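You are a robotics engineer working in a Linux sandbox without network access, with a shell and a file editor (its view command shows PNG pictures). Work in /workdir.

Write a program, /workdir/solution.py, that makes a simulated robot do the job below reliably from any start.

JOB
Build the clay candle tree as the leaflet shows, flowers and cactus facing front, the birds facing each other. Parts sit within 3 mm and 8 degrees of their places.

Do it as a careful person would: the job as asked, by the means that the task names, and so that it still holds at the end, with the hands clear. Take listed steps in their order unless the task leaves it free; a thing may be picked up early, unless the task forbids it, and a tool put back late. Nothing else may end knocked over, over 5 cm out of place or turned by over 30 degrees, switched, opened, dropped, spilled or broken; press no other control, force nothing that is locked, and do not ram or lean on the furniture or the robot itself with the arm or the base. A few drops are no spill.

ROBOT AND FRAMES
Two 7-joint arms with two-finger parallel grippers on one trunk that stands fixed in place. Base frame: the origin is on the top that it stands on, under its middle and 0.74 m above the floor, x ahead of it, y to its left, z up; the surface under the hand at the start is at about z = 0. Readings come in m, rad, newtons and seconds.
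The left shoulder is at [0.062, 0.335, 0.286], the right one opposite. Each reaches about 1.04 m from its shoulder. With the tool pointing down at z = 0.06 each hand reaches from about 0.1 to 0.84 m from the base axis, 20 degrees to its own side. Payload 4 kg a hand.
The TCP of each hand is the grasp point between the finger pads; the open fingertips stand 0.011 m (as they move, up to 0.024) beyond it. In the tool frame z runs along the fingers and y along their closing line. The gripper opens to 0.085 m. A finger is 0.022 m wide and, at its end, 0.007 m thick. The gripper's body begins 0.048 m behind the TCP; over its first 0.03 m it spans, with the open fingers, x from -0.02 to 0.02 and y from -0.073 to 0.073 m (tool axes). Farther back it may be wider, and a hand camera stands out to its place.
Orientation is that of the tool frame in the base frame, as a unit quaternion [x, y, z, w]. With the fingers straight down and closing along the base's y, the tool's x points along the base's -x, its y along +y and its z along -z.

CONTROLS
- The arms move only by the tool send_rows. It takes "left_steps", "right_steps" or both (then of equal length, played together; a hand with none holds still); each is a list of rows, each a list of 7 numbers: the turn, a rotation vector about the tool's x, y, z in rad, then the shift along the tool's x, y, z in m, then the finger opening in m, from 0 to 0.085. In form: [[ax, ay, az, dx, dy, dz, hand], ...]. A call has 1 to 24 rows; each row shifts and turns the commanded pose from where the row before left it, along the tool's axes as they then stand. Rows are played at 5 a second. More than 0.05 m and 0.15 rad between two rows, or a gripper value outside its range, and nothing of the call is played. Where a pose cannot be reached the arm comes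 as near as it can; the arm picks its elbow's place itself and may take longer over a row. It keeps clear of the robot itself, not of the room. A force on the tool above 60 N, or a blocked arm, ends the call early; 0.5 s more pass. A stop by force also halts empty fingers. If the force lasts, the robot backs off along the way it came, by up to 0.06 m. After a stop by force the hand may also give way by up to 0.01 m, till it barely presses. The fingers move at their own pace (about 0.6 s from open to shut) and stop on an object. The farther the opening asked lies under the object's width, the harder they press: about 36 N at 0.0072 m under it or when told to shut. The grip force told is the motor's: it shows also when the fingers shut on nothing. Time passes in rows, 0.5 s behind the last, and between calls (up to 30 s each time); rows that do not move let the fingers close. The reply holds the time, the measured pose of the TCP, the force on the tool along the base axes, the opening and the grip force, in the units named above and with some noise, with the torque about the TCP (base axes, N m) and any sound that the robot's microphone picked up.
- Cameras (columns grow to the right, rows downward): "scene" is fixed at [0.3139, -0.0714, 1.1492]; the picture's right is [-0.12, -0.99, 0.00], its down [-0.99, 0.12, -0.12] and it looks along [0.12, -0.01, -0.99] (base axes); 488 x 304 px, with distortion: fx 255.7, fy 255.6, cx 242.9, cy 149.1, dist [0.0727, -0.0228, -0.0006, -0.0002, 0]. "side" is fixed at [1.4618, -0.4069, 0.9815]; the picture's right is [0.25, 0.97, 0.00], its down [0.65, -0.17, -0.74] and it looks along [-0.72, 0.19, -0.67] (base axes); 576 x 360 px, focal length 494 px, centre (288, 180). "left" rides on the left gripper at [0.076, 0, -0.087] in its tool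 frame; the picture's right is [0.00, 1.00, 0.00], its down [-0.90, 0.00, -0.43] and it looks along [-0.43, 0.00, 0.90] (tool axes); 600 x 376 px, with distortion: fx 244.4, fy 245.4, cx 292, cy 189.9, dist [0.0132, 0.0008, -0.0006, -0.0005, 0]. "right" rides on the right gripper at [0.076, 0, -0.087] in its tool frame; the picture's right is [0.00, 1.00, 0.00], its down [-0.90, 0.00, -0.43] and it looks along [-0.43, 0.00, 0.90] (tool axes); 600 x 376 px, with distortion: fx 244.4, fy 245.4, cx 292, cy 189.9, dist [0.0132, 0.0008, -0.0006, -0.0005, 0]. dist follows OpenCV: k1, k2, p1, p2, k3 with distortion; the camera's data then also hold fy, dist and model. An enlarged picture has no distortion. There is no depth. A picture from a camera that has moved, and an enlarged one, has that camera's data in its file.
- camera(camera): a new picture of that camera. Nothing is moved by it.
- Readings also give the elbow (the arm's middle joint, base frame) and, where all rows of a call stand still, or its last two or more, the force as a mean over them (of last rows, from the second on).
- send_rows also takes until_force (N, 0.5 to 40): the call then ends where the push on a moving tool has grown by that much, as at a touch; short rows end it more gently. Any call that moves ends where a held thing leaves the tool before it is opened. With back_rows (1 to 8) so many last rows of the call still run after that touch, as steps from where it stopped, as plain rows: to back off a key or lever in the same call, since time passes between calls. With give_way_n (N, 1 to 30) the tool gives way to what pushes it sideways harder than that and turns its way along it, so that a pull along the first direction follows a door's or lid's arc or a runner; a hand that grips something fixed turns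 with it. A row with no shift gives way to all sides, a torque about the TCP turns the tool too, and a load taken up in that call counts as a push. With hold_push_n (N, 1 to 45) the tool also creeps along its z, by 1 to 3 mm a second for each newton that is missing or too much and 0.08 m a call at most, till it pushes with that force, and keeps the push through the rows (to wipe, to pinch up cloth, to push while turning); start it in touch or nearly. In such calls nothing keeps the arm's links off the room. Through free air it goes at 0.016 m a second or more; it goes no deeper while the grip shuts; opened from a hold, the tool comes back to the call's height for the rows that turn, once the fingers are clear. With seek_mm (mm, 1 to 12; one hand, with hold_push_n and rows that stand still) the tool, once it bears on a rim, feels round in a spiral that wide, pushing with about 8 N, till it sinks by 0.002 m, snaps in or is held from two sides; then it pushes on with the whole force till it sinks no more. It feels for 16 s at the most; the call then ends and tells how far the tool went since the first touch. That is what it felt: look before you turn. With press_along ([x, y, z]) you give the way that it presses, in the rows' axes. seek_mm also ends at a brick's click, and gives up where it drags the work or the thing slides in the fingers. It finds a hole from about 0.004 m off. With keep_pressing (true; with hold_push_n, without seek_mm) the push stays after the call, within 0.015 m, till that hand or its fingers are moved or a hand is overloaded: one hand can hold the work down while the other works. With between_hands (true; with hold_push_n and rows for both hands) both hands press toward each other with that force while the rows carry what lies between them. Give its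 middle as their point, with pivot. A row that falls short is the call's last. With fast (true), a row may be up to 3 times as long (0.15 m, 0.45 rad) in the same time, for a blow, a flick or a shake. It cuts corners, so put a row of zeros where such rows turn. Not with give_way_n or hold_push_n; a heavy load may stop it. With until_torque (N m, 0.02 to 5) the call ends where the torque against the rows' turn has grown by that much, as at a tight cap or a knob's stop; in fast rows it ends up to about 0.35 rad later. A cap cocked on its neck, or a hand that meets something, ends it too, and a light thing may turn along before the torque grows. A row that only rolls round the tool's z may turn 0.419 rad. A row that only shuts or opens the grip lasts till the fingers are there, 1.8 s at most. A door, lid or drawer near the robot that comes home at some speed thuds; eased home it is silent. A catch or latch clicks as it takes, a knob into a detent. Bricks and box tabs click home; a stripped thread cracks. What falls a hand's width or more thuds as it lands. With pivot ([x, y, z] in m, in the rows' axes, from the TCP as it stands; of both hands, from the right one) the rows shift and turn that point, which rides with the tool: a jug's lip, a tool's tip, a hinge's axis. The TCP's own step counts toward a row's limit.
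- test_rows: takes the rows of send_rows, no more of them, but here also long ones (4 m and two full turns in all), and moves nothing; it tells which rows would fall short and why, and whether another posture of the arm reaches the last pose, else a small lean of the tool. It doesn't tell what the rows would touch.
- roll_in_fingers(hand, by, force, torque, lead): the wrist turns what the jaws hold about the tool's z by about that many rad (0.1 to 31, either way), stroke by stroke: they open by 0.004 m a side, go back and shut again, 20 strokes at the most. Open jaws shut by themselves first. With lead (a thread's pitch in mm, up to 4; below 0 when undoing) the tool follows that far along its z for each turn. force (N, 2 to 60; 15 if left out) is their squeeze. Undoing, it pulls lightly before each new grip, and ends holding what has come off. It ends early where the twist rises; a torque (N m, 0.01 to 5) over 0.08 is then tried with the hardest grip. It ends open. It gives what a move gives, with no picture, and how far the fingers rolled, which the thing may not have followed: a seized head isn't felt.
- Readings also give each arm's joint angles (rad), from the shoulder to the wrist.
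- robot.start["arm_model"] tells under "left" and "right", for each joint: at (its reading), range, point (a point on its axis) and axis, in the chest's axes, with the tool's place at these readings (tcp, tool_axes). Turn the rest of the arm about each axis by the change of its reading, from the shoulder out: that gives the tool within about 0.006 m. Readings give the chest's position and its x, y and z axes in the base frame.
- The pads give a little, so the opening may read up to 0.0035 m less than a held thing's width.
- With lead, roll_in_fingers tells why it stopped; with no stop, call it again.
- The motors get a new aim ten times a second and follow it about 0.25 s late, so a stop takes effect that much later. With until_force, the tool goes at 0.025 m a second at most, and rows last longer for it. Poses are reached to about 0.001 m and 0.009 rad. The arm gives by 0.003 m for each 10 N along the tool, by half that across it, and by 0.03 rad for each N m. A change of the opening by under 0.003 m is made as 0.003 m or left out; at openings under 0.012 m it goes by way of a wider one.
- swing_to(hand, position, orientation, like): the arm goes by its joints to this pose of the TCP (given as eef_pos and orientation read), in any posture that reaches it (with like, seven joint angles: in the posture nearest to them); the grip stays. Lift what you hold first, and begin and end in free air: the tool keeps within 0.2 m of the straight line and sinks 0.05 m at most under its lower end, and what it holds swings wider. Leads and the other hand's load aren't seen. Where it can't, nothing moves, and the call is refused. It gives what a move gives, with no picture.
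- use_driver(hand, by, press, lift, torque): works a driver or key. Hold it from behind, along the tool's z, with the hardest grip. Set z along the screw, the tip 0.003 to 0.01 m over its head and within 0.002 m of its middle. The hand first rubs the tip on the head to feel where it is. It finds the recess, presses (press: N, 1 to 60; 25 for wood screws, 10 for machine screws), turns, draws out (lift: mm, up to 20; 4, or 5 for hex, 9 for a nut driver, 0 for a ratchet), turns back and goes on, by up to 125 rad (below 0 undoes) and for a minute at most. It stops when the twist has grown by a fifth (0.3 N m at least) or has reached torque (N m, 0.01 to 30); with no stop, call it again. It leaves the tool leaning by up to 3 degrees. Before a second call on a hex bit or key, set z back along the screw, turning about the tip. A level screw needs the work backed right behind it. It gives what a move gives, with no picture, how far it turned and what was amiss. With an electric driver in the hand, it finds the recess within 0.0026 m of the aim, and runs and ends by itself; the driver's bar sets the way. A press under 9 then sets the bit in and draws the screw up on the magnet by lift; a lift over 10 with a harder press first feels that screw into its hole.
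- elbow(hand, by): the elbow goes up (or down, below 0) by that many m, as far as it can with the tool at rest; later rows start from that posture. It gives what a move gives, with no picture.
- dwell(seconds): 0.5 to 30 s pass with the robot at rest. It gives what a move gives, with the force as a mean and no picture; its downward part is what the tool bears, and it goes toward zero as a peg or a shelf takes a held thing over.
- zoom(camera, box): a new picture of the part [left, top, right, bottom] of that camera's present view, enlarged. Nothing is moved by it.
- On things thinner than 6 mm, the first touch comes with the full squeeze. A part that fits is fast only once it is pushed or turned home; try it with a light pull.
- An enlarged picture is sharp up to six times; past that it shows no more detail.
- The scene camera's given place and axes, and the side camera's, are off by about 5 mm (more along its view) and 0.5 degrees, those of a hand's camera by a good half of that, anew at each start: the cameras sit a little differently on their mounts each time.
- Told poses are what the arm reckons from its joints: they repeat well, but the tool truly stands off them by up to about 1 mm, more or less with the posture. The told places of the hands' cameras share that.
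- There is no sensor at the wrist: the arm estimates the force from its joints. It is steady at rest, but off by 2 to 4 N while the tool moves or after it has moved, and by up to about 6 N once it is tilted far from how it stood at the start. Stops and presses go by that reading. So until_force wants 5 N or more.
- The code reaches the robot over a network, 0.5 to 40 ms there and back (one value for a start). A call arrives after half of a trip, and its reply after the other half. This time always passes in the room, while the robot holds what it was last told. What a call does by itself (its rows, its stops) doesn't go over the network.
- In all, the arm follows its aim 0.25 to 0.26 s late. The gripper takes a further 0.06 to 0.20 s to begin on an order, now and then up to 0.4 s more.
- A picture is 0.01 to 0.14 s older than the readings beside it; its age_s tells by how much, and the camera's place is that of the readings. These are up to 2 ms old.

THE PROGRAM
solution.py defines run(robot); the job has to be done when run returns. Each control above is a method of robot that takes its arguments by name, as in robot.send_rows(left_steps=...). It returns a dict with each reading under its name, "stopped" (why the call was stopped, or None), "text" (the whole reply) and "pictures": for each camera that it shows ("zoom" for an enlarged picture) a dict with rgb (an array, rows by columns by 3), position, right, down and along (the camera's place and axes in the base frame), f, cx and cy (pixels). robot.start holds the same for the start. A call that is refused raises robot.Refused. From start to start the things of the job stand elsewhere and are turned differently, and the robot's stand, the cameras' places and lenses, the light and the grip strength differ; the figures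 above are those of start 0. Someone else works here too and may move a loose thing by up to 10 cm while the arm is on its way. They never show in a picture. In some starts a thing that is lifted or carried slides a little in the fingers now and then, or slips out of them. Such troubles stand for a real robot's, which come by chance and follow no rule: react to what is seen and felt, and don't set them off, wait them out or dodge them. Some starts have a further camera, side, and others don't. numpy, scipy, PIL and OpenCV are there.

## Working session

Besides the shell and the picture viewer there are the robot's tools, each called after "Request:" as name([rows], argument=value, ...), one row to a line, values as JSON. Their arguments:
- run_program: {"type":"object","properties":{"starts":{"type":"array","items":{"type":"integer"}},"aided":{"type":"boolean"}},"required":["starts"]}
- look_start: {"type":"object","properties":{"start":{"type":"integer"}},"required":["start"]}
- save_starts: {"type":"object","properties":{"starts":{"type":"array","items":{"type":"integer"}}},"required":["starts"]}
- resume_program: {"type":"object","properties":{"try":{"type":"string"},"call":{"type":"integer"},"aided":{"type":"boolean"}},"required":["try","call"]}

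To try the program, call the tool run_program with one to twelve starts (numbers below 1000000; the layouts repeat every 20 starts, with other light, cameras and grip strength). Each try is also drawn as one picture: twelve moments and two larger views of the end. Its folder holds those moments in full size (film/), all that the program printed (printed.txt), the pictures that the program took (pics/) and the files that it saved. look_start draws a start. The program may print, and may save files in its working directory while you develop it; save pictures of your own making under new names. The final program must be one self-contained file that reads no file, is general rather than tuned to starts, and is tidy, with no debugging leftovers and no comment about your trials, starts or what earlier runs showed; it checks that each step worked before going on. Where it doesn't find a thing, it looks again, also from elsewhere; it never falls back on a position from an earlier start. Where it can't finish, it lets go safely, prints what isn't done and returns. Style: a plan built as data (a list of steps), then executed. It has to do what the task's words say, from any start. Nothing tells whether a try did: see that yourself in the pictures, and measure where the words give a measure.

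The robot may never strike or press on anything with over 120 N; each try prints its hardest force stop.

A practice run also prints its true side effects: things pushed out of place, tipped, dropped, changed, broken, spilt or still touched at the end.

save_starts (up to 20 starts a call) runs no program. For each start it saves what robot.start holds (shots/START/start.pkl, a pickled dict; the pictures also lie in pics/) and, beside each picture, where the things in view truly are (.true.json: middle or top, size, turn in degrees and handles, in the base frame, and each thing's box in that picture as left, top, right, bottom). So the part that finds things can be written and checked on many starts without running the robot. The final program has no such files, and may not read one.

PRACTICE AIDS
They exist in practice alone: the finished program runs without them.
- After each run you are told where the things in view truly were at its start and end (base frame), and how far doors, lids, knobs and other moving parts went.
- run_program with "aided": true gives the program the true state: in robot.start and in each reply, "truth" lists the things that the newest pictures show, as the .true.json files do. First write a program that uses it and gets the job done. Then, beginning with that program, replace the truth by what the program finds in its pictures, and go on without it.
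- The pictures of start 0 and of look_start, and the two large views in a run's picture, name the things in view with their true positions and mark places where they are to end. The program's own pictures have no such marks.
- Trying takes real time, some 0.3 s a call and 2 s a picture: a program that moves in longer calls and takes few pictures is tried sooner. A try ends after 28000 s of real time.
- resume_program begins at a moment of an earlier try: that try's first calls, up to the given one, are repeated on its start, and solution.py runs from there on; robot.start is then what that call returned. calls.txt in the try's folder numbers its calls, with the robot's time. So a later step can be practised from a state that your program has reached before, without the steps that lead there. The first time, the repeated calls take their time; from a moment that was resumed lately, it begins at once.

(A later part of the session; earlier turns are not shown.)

```bash
cd /workdir && sed -n 1501,1960p solution.py
```

```text
    """

    def __init__(self, world, part, frame, holds, arms, depth=0.0, sidestep=0.0, elbows=ELBOWS):
        self.frame, self.holds, self.depth, self.sidestep = frame, holds, depth, sidestep
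        self.rooms, self.ways = {}, []
        if not holds:
            return
        self.own = apply(frame, part.kind.points)
        self.tools = frame @ np.array([hold.tool for hold in holds])
        backward = unit((0.01 * self.tools[:, :3, 0] - self.tools[:, :3, 2]) * (1, 1, 0))
        self.porches = np.array([*map(shifted, self.tools, sidestep * (backward + UP / 4))])
        self.tops = raised(self.porches, max(depth + 0.025, np.ptp(self.own[:, 2]) + 0.02))
        self.pad_level = min(apply(tool, pad_corners(hold.width))[:, 2].min()
                             for tool, hold in zip(self.tools, holds))
        others = np.concatenate([other.points() for other in world.parts if other is not part])
        points = np.r_[self.own, others]
        beneath = (points[:, 2] < self.pad_level - 0.3 * MM) & self.close_by(points)
        self.obstacles = Obstacles(world, [points[~beneath]])
        self.beside = Obstacles(world, [others]) if sidestep else None
        for arm in arms:
            waiting = np.flatnonzero(-self.tools[:, 2, 2] > np.cos(MOST_TILT + 0.1))
            for elbow in elbows:
                waiting = self.try_reaching(arm, waiting, elbow)

    def close_by(self, points):
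        return np.linalg.norm(points[:, :2] - self.own[:, :2].mean(0), axis=1) < 0.06

    def try_reaching(self, arm, waiting, elbow):
        """Notes the ways that work with this elbow and returns the holds that are still without."""
        if not len(waiting):
            return waiting
        low = arm.reach(self.tools[waiting], elbow)
        numbers, low = waiting[np.isfinite(low[:, 0])], low[np.isfinite(low[:, 0])]
        if not len(numbers):
            return waiting
        high = arm.solve(self.tops[numbers], low)
        good = effort(low, high) < 1.2
        for postures in (low, np.where(good[:, None], high, low)):
            good &= self.obstacles.link_room(arm.chain(postures)[1]) > LINK_ROOM
        if good.any():
            self.ways += [Way(arm, self.holds[n], self.tools[n], self.porches[n], self.tops[n], posture,
                              self.holds[n].cost / 2 + strain)
                          for n, posture, strain in zip(numbers[good], high[good], arm.strain(high[good]))]
        return np.setdiff1d(waiting, numbers[good])

    def room(self, way):
        """The least room that the opened hand has on its way, and the part if it goes sideways."""
        if id(way.hold) not in self.rooms:
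            hand = apply(way.tool, hand_points(way.hold.width + OPENING_PLAY, 3.5))
            floor = np.maximum((self.pad_level - 2 * MM) * self.close_by(hand), 0.5 * MM)
            room = 0.008 if (hand[:, 2] > floor).all() else 0
            for one, other in ((way.tool, way.porch), (way.porch, way.top)):
                count = 1 + int(np.ceil(gap_between(one, other)[0] / 0.008))
                for shift in np.linspace(one[:3, 3], other[:3, 3], count) - way.tool[:3, 3]:
                    if room > FINGER_ROOM:
                        room = self.obstacles.room(hand + shift, room).min()
                    if room > FINGER_ROOM and self.beside and shift.any():
                        room = self.beside.room(self.own + shift, room).min()
            self.rooms[id(way.hold)] = room
        return self.rooms[id(way.hold)]

    def tightness(self, way):
        """How poorly a way suits for lack of room, of a clear view on the part, or of a way up."""
        room = self.room(way)
        if room <= FINGER_ROOM:
            return np.inf
        eye = apply(way.tool, way.arm.mount[:3, 3])
        sight = np.linspace(eye, self.frame[:3, 3], 16)[:10] + UP * self.depth
        hidden = self.obstacles.room(sight, 0.007).min() < 0.007
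        hand = apply(way.top, hand_points(way.hold.width, 8))
        roofed = self.obstacles.room(hand + UP * [[[0.04]], [[0.08]], [[0.14]]], 0.008).min() < 0.008
        return (max(0.0065 - room, 0) / 0.002) ** 2 + 3 * hidden + 2 * roofed


def best_ways(*sites):
    """One way for each site in turn, all with the same arm and hold; or None."""
    options = [(0.0, ())]
    for site in sites:
        alike = {}
        for way in site.ways:
            alike.setdefault((way.arm, way.hold.key), []).append(way)
        options = [(cost + way.cost + 0.4 * effort(ways[-1].posture if ways else way.arm.joints, way.posture),
                    ways + (way,))
                   for cost, ways in options
                   for way in (alike.get((ways[0].arm, ways[0].hold.key), []) if ways else site.ways)]
    least, best = np.inf, None
    for cost, ways in sorted(options, key=lambda option: option[0]):
        for site, way in zip(sites[::-1], ways[::-1]):
            cost += site.tightness(way) if cost < least else 0
        if cost < least:
            least, best = cost, ways
    return best


def stands_for(world, arm, rest):
    """Poses in which the load could rest like this on a free part of the table, the handiest first."""
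    part, tool = arm.load, inverse(arm.in_hand)
    clouds = [other.points() for other in world.loose() + world.grown(PLAN).parts]
    standing = Obstacles(world, clouds).tree.data
    taken = cKDTree(standing[standing[:, 2] < 0.25, :2])
    spots = np.array([world.table @ pose((x, y, 0), UP * turn) for x, y, turn in
                      grid(np.arange(-12, 13) * 0.05, np.arange(-6, 7) * 0.05, np.arange(18) * 20 * DEG)])
    hand = apply(rest @ tool, hand_points(arm.width, 8)[::10])
    points, hands = (cloud @ spots[:, :3, :3].transpose(0, 2, 1) + spots[:, None, :3, 3]
                     for cloud in (apply(rest, part.kind.points[::25]), hand[hand[:, 2] < 2 * LOOSE_HEIGHT]))
    rooms, hand_rooms = (np.minimum(taken.query(cloud[..., :2], distance_upper_bound=0.08)[0].min(1), 0.08)
                         for cloud in (points, hands))
    away = np.linalg.norm(spots[:, :3, 3] - world.built["foot"].pose[:3, 3], axis=1)
    free = (rooms > 0.03) & world.over_table(points, 0.04).all(1)
    frames, costs = spots[free] @ rest, (5 * away - 25 * rooms + 3 * (hand_rooms < 0.012))[free]
    postures = arm.reach(frames @ tool)
    costs = costs + 0.4 * effort(postures, arm.joints) + arm.strain(np.nan_to_num(postures))
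    costs += np.random.default_rng(0).random(len(costs))
    return frames[np.argsort(costs)[:np.isfinite(costs).sum()]]


# ---------------------------------------------------------------- moving and looking

class Setback(Exception):
    """Something went otherwise than planned, so the step has to be tried again."""


def arm_balls(arm, postures):
    tools, pivots, _ = arm.chain(np.array(postures))
    return np.concatenate([link_balls(pivots), [apply(tool, HAND_BALLS) for tool in tools]], 1)


def separation(arm, postures, places):
    """For each posture of an arm, about the gap that it leaves to balls of its size at these places."""
    return np.linalg.norm(arm_balls(arm, postures)[:, :, None] - places, axis=3).min((1, 2)) - 0.13


class Body:
    """Carries out moves and takes pictures, keeping the arms' states up to date."""

    def __init__(self, robot):
        self.robot = robot
        self.arms = [Arm(side, robot.start) for side in ("left", "right")]
        self.world = World(self.arms)
        self.lenses = {name: View.of(picture) for name, picture in robot.start["pictures"].items()}

    def other(self, arm):
        return self.arms[arm is self.arms[0]]

    def forgive(self):
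        for arm in self.arms:
            arm.shunned = []

    def heed(self, arm, aim, reply):
        """Reads a move's reply and tells why it was stopped, if it was."""
        for either in self.arms:
            either.read(reply)
        distance, angle = gap_between(aim, arm.tool)
        arm.aim = arm.tool if reply["stopped"] or distance > 2.5 * MM or angle > 0.03 else aim
        if arm.load:
            arm.load.pose = arm.tool @ arm.in_hand
            if arm.opening < LEAST_WIDTH:
                part, arm.load, self.world.upset = arm.load, None, True
                self.world.miss(part)
                if gap_between(flattened(part.pose), self.world.built["foot"].pose)[0] < 0.25:
                    self.world.doubt_all()
                raise Setback("the part slipped out")
        return reply["stopped"]

    def follow(self, arm, tools, **options):
        """Sends the rows that lead through these tool poses."""
        for batch in itertools.batched(tools, 24):
            steps = [inverse(one) @ other for one, other in zip([arm.aim, *batch], batch)]
            rows = [np.r_[turn_vector(step), step[:3, 3], arm.asked].tolist() for step in steps]
            reply = self.robot.send_rows(**{arm.side + "_steps": rows}, **options)
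            stopped = self.heed(arm, batch[-1], reply)
            if stopped:
                return stopped
        return None

    def straight(self, arm, tool, stride=0.02, **options):
        distance, angle = gap_between(arm.aim, tool)
        count = 1 + int(max(distance / stride, angle / 0.1))
        return self.follow(arm, [blend(arm.aim, tool, (n + 1) / count) for n in range(count)], **options)

    def settle(self, arm, tool):
        """Goes to a pose nearby through free air, and makes up for what the arm falls short by."""
        for _ in range(3):
            if self.straight(arm, tool):
                break
            if gap_between(arm.tool, tool)[0] < 1.3 * MM:
                return
            arm.aim = arm.tool
        arm.shunned.append(arm.joints)
        raise Setback("the hand cannot get there")

    def rise(self, arm):
        """Takes a hand that is down among things up, the way it came."""
        porch, height, arm.porch, arm.clear_height = arm.porch, arm.clear_height, None, None
        if porch is not None:
            self.straight(arm, porch, 0.01)
        if height is not None and height > arm.aim[2, 3]:
            self.straight(arm, raised(arm.aim, height - arm.aim[2, 3]))

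    def grip(self, arm, opening):
        if opening != arm.asked:
            arm.asked = opening
            self.follow(arm, [arm.aim])

    def swing(self, arm, goal):
        """Swings by the joints, in pieces that stay near enough to a straight line."""
        start, tools = arm.joints, arm.sweep(goal)
        way = tools[:, :3, 3]
        line = np.linspace(way[0], way[-1], len(way))
        if np.linalg.norm(way - line, axis=1).max() > 0.12 or way[:, 2].min() < line[:, 2].min() - 0.03:
            self.swing(arm, (start + goal) / 2)
            return self.swing(arm, goal)
        try:
            stopped = self.heed(arm, tools[-1], self.robot.swing_to(
                hand=arm.side, position=way[-1].tolist(), like=goal.tolist(),
                orientation=Rotation.from_matrix(tools[-1, :3, :3]).as_quat().tolist()))
        except self.robot.Refused:
            stopped = self.follow(arm, tools[1:])
        if stopped:
            self.back_off(arm, start, goal)
            raise Setback("the arm was stopped on its way")

    def back_off(self, arm, start, goal):
        """Takes an arm that has run into something back, and marks the place as one to keep clear of."""
        met = np.concatenate([apply(tool, arm.cloud()) for tool in arm.sweep(goal)
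                              if gap_between(tool, arm.tool)[0] < 0.06])
        self.follow(arm, arm.sweep(start)[1:], until_force=15)
        self.world.bumps.append(met[cKDTree(apply(arm.tool, arm.cloud())).query(met)[0] > TRAVEL_ROOM])

    def go(self, arm, goal, obstacles):
        path = route(arm, goal, obstacles)
        for posture in path:
            self.swing(arm, posture)
            arm.trail.append(posture)
        return bool(path)

    def park(self, arm, gap, places):
        """Folds an arm away, if need be, to leave a gap to these places."""
        if arm.tool[2, 3] > 0.28 and separation(arm, [arm.joints], places)[0] > gap:
            return
        parked = np.array([(turn, *folded[1:6], arm.joints[6]) for folded in FOLDED
                           for turn in np.arange(-2.8, 2.9, 0.2)])
        obstacles = Obstacles.of(self.world, arm)
        parked = parked[obstacles.allow(arm, parked)]
        nearness = np.exp(-np.minimum(separation(arm, parked, places), gap + 0.05) / 0.06)
        for goal in parked[np.argsort(effort(parked, arm.joints) + 20 * nearness)[:4]]:
            if effort(arm.joints, goal) < 0.3 or self.go(arm, goal, obstacles):
                return

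    def travel(self, arm, goal, *later):
        """Brings an arm to a posture, with the other one out of its way there and `later`."""
        path = route(arm, goal, Obstacles.of(self.world, arm, other=False))
        legs = [np.linspace(*ends, 6)[1:] for ends in itertools.pairwise([arm.joints, *path, *later])]
        for gap in (0.1, 0.3) if path else ():
            self.park(self.other(arm), gap, arm_balls(arm, np.concatenate(legs)).reshape(-1, 3))
            obstacles = Obstacles.of(self.world, arm)
            free = obstacles.rooms(arm, goal[None], arm.cloud())[0, :2].min() > 0
            if free and self.go(arm, goal, obstacles):
                return
        arm.shunned.append(goal[:4])
        raise Setback("there is no free way")

    def look_at(self, point, distance, arms, tilt=15, aside=0.0):
        """Brings a point into the picture of one of the arms, from a side it has not yet seen."""
        options = []
        for arm in arms:
            sight = arm.mount[:3, 3] + distance * arm.mount[:3, :3] @ unit(np.array([aside, -0.15, 1]))
            tools = np.array([pose(point) @ pointing_down(direction * DEG, tilt * DEG) @ pose(-sight)
                              for direction in ALL_ROUND])
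            postures = arm.reach(tools)
            tools, postures = tools[np.isfinite(postures[:, 0])], postures[np.isfinite(postures[:, 0])]
            if len(postures):
                free = Obstacles.of(self.world, arm, other=False).allow(arm, postures)
                earlier = [side for spot, side in arm.looks if np.linalg.norm(spot - point) < 0.1]
                sameness = sum(np.maximum(tools[:, :3, 1] @ side, 0) ** 2 for side in earlier)
                costs = effort(arm.joints, postures) + 8 * sameness + arm.strain(postures)
                options += [(cost, arm, posture) for cost, posture in zip(costs[free], postures[free])]
        if not options:
            return None
        _, arm, posture = min(options, key=lambda option: option[0])
        self.travel(arm, posture)
        arm.looks.append((point, arm.tool[:3, 1]))
        return arm

    def camera_frame(self, camera):
        riding = {arm.side: arm.tool @ arm.mount for arm in self.arms}
        return riding.get(camera, self.lenses[camera].frame)

    def view_of(self, camera, picture):
        view = View.of(picture, self.lenses[camera].grey, self.world.robot())
        view.frame = self.camera_frame(camera)
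        return view

    def wide(self, camera, picture=None):
        """A whole picture, which also tells how this camera shows grey."""
        view = self.view_of(camera, picture or self.robot.camera(camera=camera)["pictures"][camera])
        grey = self.world.table_colour(view)
        if grey is not None or view.grey is None:
            view.grey = self.lenses[camera].grey = np.median(view.rgb, (0, 1)) if grey is None else grey
        return view

    def enlarged(self, camera, points, most=6):
        """A picture that is enlarged as far as it still holds the points."""
        lens = self.lenses[camera]
        lens.frame = self.camera_frame(camera)
        pixels = np.clip(lens.project(points), 0, lens.size)
        half = lens.size / 2 * np.clip(((np.ptp(pixels, axis=0) + 16) / lens.size).max(), 1 / most, 1)
        middle = np.clip((pixels.min(0) + pixels.max(0)) / 2, half, lens.size - half)
        reply = self.robot.zoom(camera=camera, box=np.r_[middle - half, middle + half].round(2).tolist())
        return self.view_of(camera, reply["pictures"]["zoom"])


# ---------------------------------------------------------------- finding and measuring things

CHANCE_FIT, GOOD_FIT, LEAST_LIKENESS = 0.3, 0.45, 0.25
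MOST_TURN, MOST_SWAY = 5 * DEG, 1.8 * MM
MOUNT_PLAY = freedom(np.eye(4), (3, 3, 4), (0.4, 0.4, 0.4))


def standing_play(shift, turn, lean=0.1):
    return freedom(np.eye(4), (shift, shift, 0.3), (lean, lean, turn))


def resting_play(kind, frame):
    if lean_of(frame) < UPRIGHT:
        return standing_play(4, 10 * kind.has_front)
    return standing_play(4, 12, 0.7)


def level_with(tool):
    """The tool's turn as it would be without its lean."""
    return pointing_down(np.arctan2(tool[1, 1], tool[0, 1]), 0)


class Surveyor:
    """Keeps the knowledge of the world true with the hands' cameras."""

    def __init__(self, body):
        self.body, self.world, self.arms = body, body.world, body.arms

    def inspect(self, camera):
        """Takes a wide look, and closer ones at all that is coloured and not yet well known."""
        view = self.body.wide(camera)
        if not self.world.built:
            self.world.find_furniture(view)
        self.world.notice(view)
        spots = self.world.unexplained(view)
        for _ in range(3):
            if not len(spots) or self.world.complete():
                break
            pixels = view.project(spots)
            together = (np.abs(pixels[:, None] - pixels) < view.size / 8).all(2)
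            chosen = together[together.sum(1).argmax()]
            self.world.notice(self.body.enlarged(camera, spots[chosen], 3))
            spots = spots[~chosen]
        return view

    def explore(self, point, distance, arms, *aim):
        """Inspects a place from a new side; the result is the wide view, if an arm got there."""
        arm = self.body.look_at(point, distance, arms, *aim)
        return arm and self.inspect(arm.side)

    def search(self, kind, near=(), count=1):
        """Looks round, from ever new places, till so many loose parts of this kind are known."""
        sweep = [apply(self.world.table, (x, y, 0)) for y in (-0.15, 0.1) for x in (0, 0.35, -0.35)]
        places, followed = [(point, 0.42) for point in [*near, *sweep]], [UP]
        while len(self.world.loose(kind)) < count:
            if not places or len(followed) > 10:
                self.world.upset = True
                raise Setback(f"no {kind.name} is to be seen")
            view = self.explore(*places.pop(0), self.arms)
            for spot in self.world.unexplained(view, [kind.colour])[:2] if view else []:
                if np.linalg.norm(followed - spot, axis=1).min() > 0.08:
                    followed.append(spot)
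                    places.insert(0, (spot, 0.28))

    def look_for_missed(self):
        """Looks over the parts that are in doubt on the tree, and for those that have gone astray."""
        self.review()
        while self.world.missed:
            part = self.world.missed.pop()
            place = part.middle() * (1, 1, 0)
            self.search(part.kind, [place, place], self.world.unbuilt(part.kind))

    def calibrate(self, arm):
        """Learns how an arm's camera sits from its finger pads and from several views of the foot."""
        self.search(FOOT)
        foot = max(self.world.loose(FOOT), key=lambda part: part.worth)
        foot_views, pad_views, openings = [], [], []
        for distance, tilt, aside in ((0.36, 10, -0.55), (0.36, 10, 0.55), (0.3, 35, 0)):
            if self.explore(foot.middle() - UP * 0.03, distance, [arm], tilt, aside):
                foot_views.append(self.body.enlarged(arm.side, foot.points()))
                pad_views.append(self.body.enlarged(arm.side, corners_of(arm.hand()[:2])))
                openings.append(arm.opening / MM)
                pad_views[-1].frame, pad_views[-1].robot = arm.mount, hand_solids(openings[-1])[2:]
        if len(foot_views) < 2:
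            raise Setback("the foot cannot be looked at")
        first = refine(pad_views, pads(np.mean(openings), BLACK), np.eye(4), FIXED, (), (6, 3, 1.5, 1),
                       MOUNT_PLAY)
        if first.agreement < GOOD_FIT:
            first = Fit(None, 0, 0, np.eye(4), MOUNT_PLAY)
        views, frame = [view.moved(first.mount) for view in foot_views], foot.pose
        for reaches in ((14, 7, 3), (7, 3, 1.5, 1)):
            fit = refine(views, FOOT.solids, flattened(frame), standing_play(12, 3),
                         self.world.around(foot), reaches, first.mount_free)
            frame = keyed_turn([view.moved(fit.mount) for view in views], FOOT, fit.pose)
        if fit.agreement < GOOD_FIT:
            foot.worth = 0
            raise Setback("the foot could not be measured")
        foot.pose, foot.worth = fit.pose, 1
        arm.mount, arm.calibrated = arm.mount @ first.mount @ fit.mount, True

    def get_ready(self):
        """Learns the furniture, the cameras' mounts and the foot."""
        if self.world.unexplored > LOOSE_HEIGHT:
            for camera in ("scene", "left", "right"):
                self.world.find_furniture(self.body.wide(camera, self.body.robot.start["pictures"][camera]))
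            self.explore(apply(self.world.table, (0, 0.1, 0)), 0.5, self.arms)
            self.world.find_furniture(self.body.wide("scene"))
            self.world.unexplored = LOOSE_HEIGHT
        for arm in sorted(self.arms, key=lambda arm: gap_between(arm.tool, self.world.table)[0]):
            if not arm.calibrated:
                self.calibrate(arm)
        foot = max(self.world.loose(FOOT), key=lambda part: part.worth)
        foot.base = self.world.built["foot"] = foot

    def measure(self, part, views, play, reaches=(4, 2, 1), borne=()):
        """Fits a part, with those `borne` by it, to the views, and tells whether that went well."""
        solids = part.kind.solids + [s for other in borne for s in turned(other.solids(), inverse(part.pose))]
        fit = refine(views, solids, part.pose, play, self.world.around(part, *borne), reaches)
        if fit.agreement > GOOD_FIT:
            self.world.move(part, fit.pose)
        return fit.agreement > GOOD_FIT

    def measure_foot(self, views, *play):
        """Measures the foot with what is on its pins or, if that does not show, the tree as a whole."""
        foot = self.world.built["foot"]
        self.world.move(foot, flattened(foot.pose))
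        whole = [part for part in self.world.built.values() if part is not foot]
        on_pins = [part for part in whole if part.base is foot and part.step.place[2] == DISC_TOP]
        return any(self.measure(foot, views, *play, borne=borne) for borne in (on_pins, whole))

    def measure_seated(self, part, views, play, reaches=(4, 2, 1)):
        """Measures a built part, which may be off its seat by `play` (mm, lean and turn in degrees)."""
        shift, lean, turn = play
        self.world.reseat(part)
        free = freedom(part.pose, [shift] * 3, (lean, lean, turn * part.kind.has_front))
        return self.measure(part, views, free, reaches)

    def measure_tree(self, views, base):
        """Measures the foot and then, one by one, the parts from there up to `base`."""
        if base.kind is not FOOT:
            self.measure_tree(views, base.base)
            self.measure_seated(base, views, (0.3, 0.3, 1.5))
        elif not self.measure_foot(views, standing_play(2, 0.5)):
            self.world.tree_astray = True
            raise Setback("the tree is not where it was")

    def find_tree(self):
        foot = self.world.built["foot"]
```

```bash
cd /workdir && sed -n 1961,2400p solution.py
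```

```text
        arm = self.body.look_at(foot.middle() - UP * 0.05, 0.45, [arm for arm in self.arms if not arm.load])
        if arm:
            self.world.follow_tree(self.body.wide(arm.side))
            view = self.body.enlarged(arm.side, foot.points(), 2)
            self.world.tree_astray = not self.measure_foot([view], standing_play(12, 4), (14, 7, 3, 1.5))
        if self.world.tree_astray:
            raise Setback("the tree is not to be found")

    def relocate(self, arm, part):
        """Measures a part from close by, before it is taken."""
        kind = part.kind
        self.world.notice(self.body.wide(arm.side))
        if part in self.world.parts and part.kind is kind:
            view = self.body.enlarged(arm.side, part.points(), 4)
            frames = [part.pose] + (self.world.other_rests(view, part) if self.world.upset else [])
            fits = [refine([view], kind.solids, frame, resting_play(kind, frame), self.world.around(part),
                           (6, 3, 1.5)) for frame in frames]
            fit = max(fits, key=lambda fit: (fit.agreement - CHANCE_FIT) * fit.length)
            if fit.agreement > GOOD_FIT:
                part.pose = kind.nearest_alike(fit.pose, part.pose)
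                if len(kind.keys) and part.upright():
                    part.pose = keyed_turn([view], kind, part.pose)
                    self.measure(part, [view], standing_play(1, 3), (1, 0.7))
                part.worth = FULL_WORTH
                return
        if part.kind is kind:
            self.world.miss(part)
        raise Setback(f"the {kind.name} is not where it was")

    def note_load(self, arm, part):
        """Measures how a part sits between the fingers that have just closed on it, if it does."""
        view = self.body.enlarged(arm.side, part.points())
        play = (freedom(level_with(arm.tool), (0.3, 1.5, 0.3), (0, 0, 8 * bool(part.kind.symmetry)))
                if part.upright() else freedom(np.eye(4), (2, 2, 1), (4, 4, 8)))
        fits = self.measure(part, [view], play, (3, 1.5, 0.8))
        arm.in_hand, arm.as_taken = inverse(arm.tool) @ part.pose, (view, arm.tool, part.pose)
        return fits

    def check_load(self, arm):
        """Follows how the held part has slid in the fingers, and tells whether it could."""
        part, (before, tool, frame) = arm.load, arm.as_taken
        centre = apply(frame, UP * apply(inverse(frame), tool[:3, 3])[2])
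        free = np.r_[freedom(level_with(tool), (1.2, 0.4, 4), (0.7, 4, 0)),
                     freedom(frame, (0, 0, 0), (0, 0, 7 * bool(part.kind.symmetry)))]
        now = self.body.enlarged(arm.side, part.points())
        twist, alike = slide_between(before, now, turned(part.kind.solids, frame), centre, free)
        if alike > LEAST_LIKENESS:
            arm.in_hand = inverse(tool) @ nudged(pose(centre), twist) @ shifted(frame, -centre)
            part.pose = arm.tool @ arm.in_hand
        return alike > LEAST_LIKENESS

    def past_load(self, arm, points):
        """An enlarged picture in which the held part counts as a piece of the robot."""
        view = self.body.enlarged(arm.side, points)
        view.robot += arm.carried()
        return view

    def bough_yields(self, arm):
        """Whether the load presses the long bough down, which has some play on the rod."""
        bough, place = self.world.built["long bough"], arm.load.pose[:3, 3]
        borne = self.world.borne_by(bough)
        view = self.past_load(arm, bough.points()[np.linalg.norm(bough.points() - place, axis=1) < 0.09])
        solids = turned([s for part in [bough] + borne for s in part.solids()], inverse(bough.pose))
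        fit = refine([view], solids, bough.pose, freedom(bough.pose, [0.3] * 3, (0.5, 3, 0.7)),
                     self.world.around(bough, *borne), (8, 4, 2, 1))
        sunk = place[2] - apply(fit.pose @ inverse(bough.pose), place)[2]
        return fit.agreement < GOOD_FIT or sunk > 3.5 * MM

    def judge(self, part, view):
        """Lifts the doubt on a built part as far as a view shows it on its seat."""
        if self.measure_seated(part, [view], (0.6, 1.5, 5), (4, 2, 1.2)):
            sway = gap_between(part.pose, self.world.straightening(part) @ part.pose)[0]
            askew = part.kind not in BOUGHS and abs(self.world.off_turn(part)) > MOST_TURN
            part.state = min(part.state, CROOKED if askew or sway > MOST_SWAY else RIGHT)

    def review(self):
        """Looks at the built parts in doubt from several sides, till each is seen to sit right.

        Those that are never seen on their seats count as missed.
        """
        built = list(self.world.built.values())
        parts = [part for part in built if part.state == DOUBTFUL]
        for tilt in (35, 25, 15, 5):
            parts = [part for part in parts if part.state != RIGHT]
            if not parts:
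                return
            middle = np.concatenate([part.points() for part in parts]).mean(0)
            arm = self.body.look_at(middle, 0.3, self.arms, tilt)
            if arm:
                view = self.body.enlarged(arm.side, np.concatenate([part.points() for part in built]))
                self.measure_tree([view], self.world.built["foot"])
                for bough in [part for part in built if part.kind in BOUGHS and part not in parts]:
                    self.measure_seated(bough, [view], (0.3, 0.3, 1.5))
                for part in parts:
                    close = len(parts) < 5 and part.kind not in BOUGHS
                    self.judge(part, self.body.enlarged(arm.side, part.points(), 4) if close else view)
        for part in parts:
            if part.state == DOUBTFUL and part in self.world.parts:
                self.world.upset = True
                self.world.miss(part)


# ---------------------------------------------------------------- building

HOVER, DROP, SIDESTEP = 4 * MM, 0.3 * MM, 0.06
TRIES, ADJUSTMENTS, MOVES_ASIDE = 9, 2, 3

# Where a part is tried in turn if it does not go on: ahead and across (mm), and turned (degrees).
PIN_PROBES = [(0, 0, 0), (1.8, 0, 0), (-1.8, 0, 0), (1, 1.6, 0), (-1, -1.6, 0), (-1, 1.6, 0), (1, -1.6, 0)]
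ROD_PROBES = [(0, 0, 0), (0, 0, 5), (0, 0, -5), (1.5, 0, 10), (-1.5, 0, -10)]


class Builder:
    """Works through the plan."""

    def __init__(self, robot):
        self.body = Body(robot)
        self.eyes = Surveyor(self.body)
        self.world, self.arms = self.body.world, self.body.arms

    # ------------------------------------------------------------ taking

    def site_of(self, part, frame, most=None):
        """The site of a part that is to be taken: in its best grip and from above, if that leaves room."""
        if lean_of(frame) < UPRIGHT:
            choices = [holds_of(part.kind, grip) for grip in range(len(part.kind.grips))]
        else:
            choices = side_holds(part.kind, frame) + [bare_holds(part.kind, frame)]
        for holds, sidestep in itertools.product(choices[:most], (0, SIDESTEP)):
            site = Site(self.world, part, frame, holds, self.arms, sidestep=sidestep)
            if best_ways(site):
                break
        return site

    def hemmed_in(self, part, frame):
        """Whether the growing tree will leave little room to take a part from this pose."""
        if lean_of(frame) > UPRIGHT or gap_between(frame, self.world.built["foot"].pose)[0] > 0.26:
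            return False
        turn = max(number for number, step in enumerate(PLAN) if step.kind is part.kind)
        site = Site(self.world.grown(PLAN[:turn]), part, frame, holds_of(part.kind), self.arms)
        ways = best_ways(site)
        return not ways or site.room(ways[0]) < FINGER_ROOM + 2 * MM

    def approach(self, part, *goal):
        """Brings an open hand over a part, in a hold that also suits the site of its `goal`."""
        arm = ways = None
        for _ in range(5):
            if not ways:
                site = self.site_of(part, part.pose)
                ways = best_ways(site, *goal)
            if not ways:
                raise Setback(f"there is no way to take the {part.kind.name}")
            way, opening = ways[0], (ways[0].hold.width + OPENING_PLAY) * MM
            if way.arm is arm and effort(arm.joints, way.posture) < 0.4:
                self.body.grip(arm, opening)
                self.body.settle(arm, way.top)
                return way
            arm = way.arm
            self.body.grip(arm, min(opening, arm.asked))
            self.body.travel(arm, *[way.posture for way in ways])
            self.body.grip(arm, opening)
            self.eyes.relocate(arm, part)
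            still = np.less(gap_between(site.frame, part.pose), (4 * MM, 6 * DEG)).all()
            here = Site(self.world, part, part.pose, [way.hold], [arm], 0, site.sidestep, [way.posture[2]])
            ways = still and best_ways(here, *goal)
        raise Setback(f"the {part.kind.name} does not keep still")

    def pinch(self, part, *goal):
        """Closes a hand on a part and returns its arm."""
        way = self.approach(part, *goal)
        arm = way.arm
        arm.width, arm.clear_height = way.hold.width, arm.aim[2, 3]
        stopped = self.body.straight(arm, way.porch, until_force=8)
        if not stopped and gap_between(way.porch, way.tool)[0] > MM:
            arm.porch, stopped = way.porch, self.body.straight(arm, way.tool, until_force=8)
        if not stopped and gap_between(arm.tool, way.tool)[0] < 4 * MM:
            self.body.grip(arm, 0)
            if abs(arm.opening - arm.width * MM) < 4 * MM and self.eyes.note_load(arm, part):
                return arm
        arm.shunned.append(way.posture)
        self.let_go(arm, arm.width)
        raise Setback(f"the fingers did not get hold of the {part.kind.name}")

    def pick(self, part, *goal):
        arm = self.pinch(part, *goal)
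        arm.load = part
        self.body.rise(arm)
        return arm

    def let_go(self, arm, width):
        arm.load = None
        self.body.grip(arm, (width + OPENING_PLAY) * MM)
        self.body.rise(arm)

    # ------------------------------------------------------------ setting down

    def bring(self, arm, frame, turns, width, depth=0.0):
        """Takes the load to high over a pose, in one of these turns, however it slides on the way.

        The result tells whether it is still known how the load sits in the fingers.
        """
        for _ in range(3):
            planned = arm.in_hand
            ways = best_ways(Site(self.world, arm.load, frame, holds_now(arm, turns, [width]), [arm], depth))
            if not ways:
                raise Setback(f"there is no way to set the {arm.load.kind.name} down")
            self.body.travel(arm, ways[0].posture)
            known = self.eyes.check_load(arm)
            if np.less(gap_between(planned, arm.in_hand), (2.5 * MM, 4 * DEG)).all():
                break
        arm.clear_height = arm.aim[2, 3]
        return known

    def suits(self, part, frame, goal):
        """Whether a part that is left in this pose can be taken on from there."""
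        if lean_of(frame) > UPRIGHT:
            return best_ways(self.site_of(part, frame, 1))
        standing = flattened(frame)
        return not self.hemmed_in(part, standing) and best_ways(self.site_of(part, standing), *goal)

    def put_down(self, arm, *goal):
        """Sets the load on a free part of the table, so that it can be taken from there to `goal`."""
        part, holds = arm.load, holds_now(arm, [0], range(arm.width, 73, 7))
        rests = [rest for _, rest in rests_in(part.kind, inverse(arm.in_hand), arm.width)]
        taken = arm.as_taken[2]
        rests.append(shifted(taken, -taken[:3, 3] * (1, 1, 0)))
        for frame in (frame for rest in rests for frame in stands_for(self.world, arm, rest)[:20]):
            ways = best_ways(Site(self.world, part, frame, holds, [arm]))
            if ways and not arm.mistrust(ways[0].posture) and self.suits(part, frame, goal):
                break
        else:
            raise Setback(f"there is no place for the {part.kind.name}")
        width = ways[0].hold.width
        if self.bring(arm, frame, [0], width):
            self.world.notice(self.body.wide(arm.side))
        others = Obstacles(self.world, [other.points() for other in self.world.parts if other is not part])
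        if others.room(apply(frame, part.kind.points), 0.01).min() < 0.01:
            raise Setback("the place is taken")
        tool = frame @ inverse(arm.in_hand)
        self.body.settle(arm, raised(tool, arm.clear_height - tool[2, 3]))
        self.body.straight(arm, tool, 4 * MM, until_force=7)
        self.let_go(arm, width)
        part.pose, part.worth = flattened(part.pose) if part.upright() else part.pose, 0
        self.eyes.relocate(arm, part)

    def over_seat(self, arm, height, probe=(0, 0, 0)):
        """The pose of the tool that holds the load so high over its seat."""
        part, (*aside, turn) = arm.load, probe
        seat = part.kind.nearest_alike(self.world.seat(part.step), part.pose)
        frame = seat @ pose(UP * height, UP * turn * DEG)
        return shifted(frame @ inverse(arm.in_hand), level_with(arm.tool)[:3, :2] @ aside * MM)

    def lower(self, arm, probe):
        """Lowers the load onto its seat, and tells whether it got there.

        Where it binds, the hand goes on down from where the pin or the rod has led it. Far out on
        the long bough it may press only lightly, or the tree would tip.
        """
        part, depth = arm.load, arm.load.step.depth * MM
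        seat = self.world.seat(part.step)
        far_out = np.linalg.norm((seat - self.world.built["foot"].pose)[:2, 3]) > 0.12
        home, height = self.over_seat(arm, 0, probe), depth
        for _ in range(8):
            entering = depth - height < 0.02 < depth - 0.01
            goal = raised(home, depth - 0.024 if entering else DROP)
            stride = 1.5 * MM if depth - height < 0.02 else 4 * MM
            stopped = self.body.straight(arm, goal, stride, until_force=5 if far_out else 8)
            before, height = height, apply(inverse(seat), part.pose[:3, 3])[2]
            if height < 4 * MM:
                return not (far_out and self.eyes.bough_yields(arm))
            if stopped and (height > depth - 6 * MM or before - height < 1.5 * MM):
                break
            if stopped:
                home = shifted(home, (arm.tool - home)[:3, 3] * (1, 1, 0))
        return False

    def seat_load(self, arm):
        """Measures the tree and the load against each other, and sets the load on its seat."""
        part, step = arm.load, arm.load.step
        base, depth = self.world.built[step.base], step.depth * MM
        overview = self.eyes.past_load(arm, np.r_[base.points(), self.world.built["foot"].points()])
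        self.eyes.measure_tree([overview], base)
        self.world.notice(overview)
        for probe in ROD_PROBES if depth > 0.02 else PIN_PROBES:
            self.body.settle(arm, self.over_seat(arm, depth + HOVER))
            if not self.eyes.check_load(arm):
                break
            near = base.points()[np.linalg.norm(base.points() - part.pose[:3, 3], axis=1) < 0.04]
            self.eyes.measure_tree([overview, self.eyes.past_load(arm, np.r_[part.points(), near])], base)
            self.body.settle(arm, self.over_seat(arm, depth + HOVER / 2, probe))
            if self.lower(arm, probe):
                self.eyes.check_load(arm)
                return
            self.body.straight(arm, self.over_seat(arm, depth + HOVER, probe))
        raise Setback(f"the {part.kind.name} does not go on")

    def leave_straight(self, arm, part):
        """Leads a seated part, and with it the bough under it, to where it belongs, and lets go."""
        change = self.world.straightening(part)
        if gap_between(part.pose, change @ part.pose)[0] < 0.7 * MM:
            change = np.eye(4)
        frame = change @ part.pose @ yawed(-self.world.off_turn(part))
        if not np.less(gap_between(part.pose, frame), (0.7 * MM, 1.5 * DEG)).all():
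            self.body.straight(arm, frame @ inverse(part.pose) @ arm.aim, 2 * MM, until_force=8)
            self.world.move(part.base, change @ part.base.pose)
            self.world.move(part, frame)
        self.let_go(arm, arm.width)
        part.state = DOUBTFUL
        self.eyes.judge(part, self.body.enlarged(arm.side, part.points(), 4))
        part.state = RIGHT if part.state == RIGHT else DOUBTFUL

    def place(self, arm, step):
        part, symmetry = arm.load, step.kind.symmetry
        turns = range(0, 360, 360 // symmetry if symmetry else 15)
        part.step = step
        if not self.bring(arm, self.world.seat(step), turns, arm.width, step.depth * MM):
            raise Setback(f"the {part.kind.name} has shifted too far in the fingers")
        try:
            self.seat_load(arm)
        except Setback:
            if arm.load is None:  # it has slipped out right over its seat, and may well be on it
                self.world.parts.append(self.world.missed.pop())
                self.world.build_in(part, step)
            raise
        arm.load = None
        self.world.build_in(part, step)
        self.leave_straight(arm, part)

    # ------------------------------------------------------------ the work

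    def add(self, step):
        """Builds a step's part in; or first stands one up anew, if none can go straight there."""
        self.eyes.search(step.kind)
        seat = self.world.seat(step)
        parts = sorted(self.world.loose(step.kind), key=lambda part: gap_between(part.pose, seat)[0])
        options = []
        for part in parts:
            site = self.site_of(part, part.pose)
            goal = Site(self.world, part, seat, holds_of(step.kind), self.arms, step.depth * MM)
            if part.upright() and best_ways(site, goal):
                return self.place(self.pick(part, goal), step)
            options.append((part, site, goal))
        for part, site, goal in options:
            if best_ways(site) and best_ways(goal):
                return self.put_down(self.pick(part), goal)
        return self.make_room(part, part.pose if best_ways(goal) else seat, part)

    def make_room(self, part, frame, kept=None):
        """Moves away the loose part, other than `kept`, that stands nearest to a pose of this one."""
        own = cKDTree(apply(frame, part.kind.points))
        others = [other for other in self.world.loose() if other is not kept]
        gaps = {other: own.query(other.points())[0].min() for other in others}
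        for other in sorted(gaps, key=gaps.get):
            if gaps[other] < 0.06 and best_ways(self.site_of(other, other.pose)):
                return self.put_down(self.pick(other))
        self.eyes.explore(part.middle(), 0.28, self.arms)
        raise Setback(f"there is no room to move the {part.kind.name}")

    def in_the_way(self):
        """The parts to be moved before the long bough goes on, as they could hardly be taken later."""
        later = {step.kind for step in PLAN if step.base != "foot" or step.place[2] > TRUNK_TOP}
        return [part for part in self.world.loose() if "long bough" not in self.world.built
                and part.kind in later and part.worth > GOOD_WORTH and self.hemmed_in(part, part.pose)]

    def adjust(self, step):
        part = self.world.built[step.name]
        self.leave_straight(self.pinch(part), part)
        self.world.doubt_all()

    def clear_up(self):
        """Deals with all that an earlier setback has left behind."""
        for arm in self.arms:
            self.body.rise(arm)
        if self.world.tree_astray:
            self.eyes.find_tree()
        for arm in self.arms:
            if arm.load:
                self.put_down(arm)
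        self.eyes.look_for_missed()

    def attempt(self, action, *arguments):
        """Carries out an action and tells whether it went without a setback.

        A refused call counts as one, and so does a sum that breaks down on a useless picture.
        """
        try:
            action(*arguments)
        except (Setback, self.body.robot.Refused, ValueError) as setback:
            print(f"setback: {setback}")
            return False
        return True

    def work(self):
        """Takes the first step that is not done, again and again, and at last looks over the whole tree."""
        tries, adjusted, reviewed = Counter(), Counter(), False
        if not any(self.attempt(self.eyes.get_ready) for _ in range(TRIES)):
            return
        while any(self.attempt(self.clear_up) for _ in range(TRIES)):
            built = self.world.built
            step = next((step for step in PLAN if step.name not in built
                         or built[step.name].state == CROOKED and adjusted[step.name] < ADJUSTMENTS), None)
            if step is None and reviewed or step and tries[step.name] == TRIES:
                return
            part = next((part for part in self.in_the_way() if tries[part] < MOVES_ASIDE), None)
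            if step is None:
                self.world.doubt_all()
                reviewed = True
            elif part:
                tries[part] += 1
                self.attempt(self.make_room, part, part.pose)
            elif step.name in built:
                adjusted[step.name] += 1
                self.attempt(self.adjust, step)
            else:
                tries[step.name] += 1
                if self.attempt(self.add, step):
                    self.body.forgive()

    def withdraw(self, arm):
        """Empties a hand, at worst by setting its load down right where it is, and takes it off the tree."""
        self.body.rise(arm)
        for _ in range(3):
            if arm.load:
                self.attempt(self.put_down, arm)
        if arm.load:
            arm.clear_height = arm.aim[2, 3]
            self.body.straight(arm, raised(arm.aim, -arm.load.points()[:, 2].min()), 4 * MM, until_force=6)
            self.let_go(arm, arm.width)
        if self.world.built:
            self.body.park(arm, 0.12, np.array([part.middle() for part in self.world.built.values()]))


def run(robot):
    builder = Builder(robot)
    builder.work()
    for arm in builder.arms:
        builder.attempt(builder.withdraw, arm)
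    built = builder.world.built
    undone = [step.name for step in PLAN if step.name not in built or built[step.name].state != RIGHT]
    print("not done: " + ", ".join(undone) if undone else "the candle tree is built")
```

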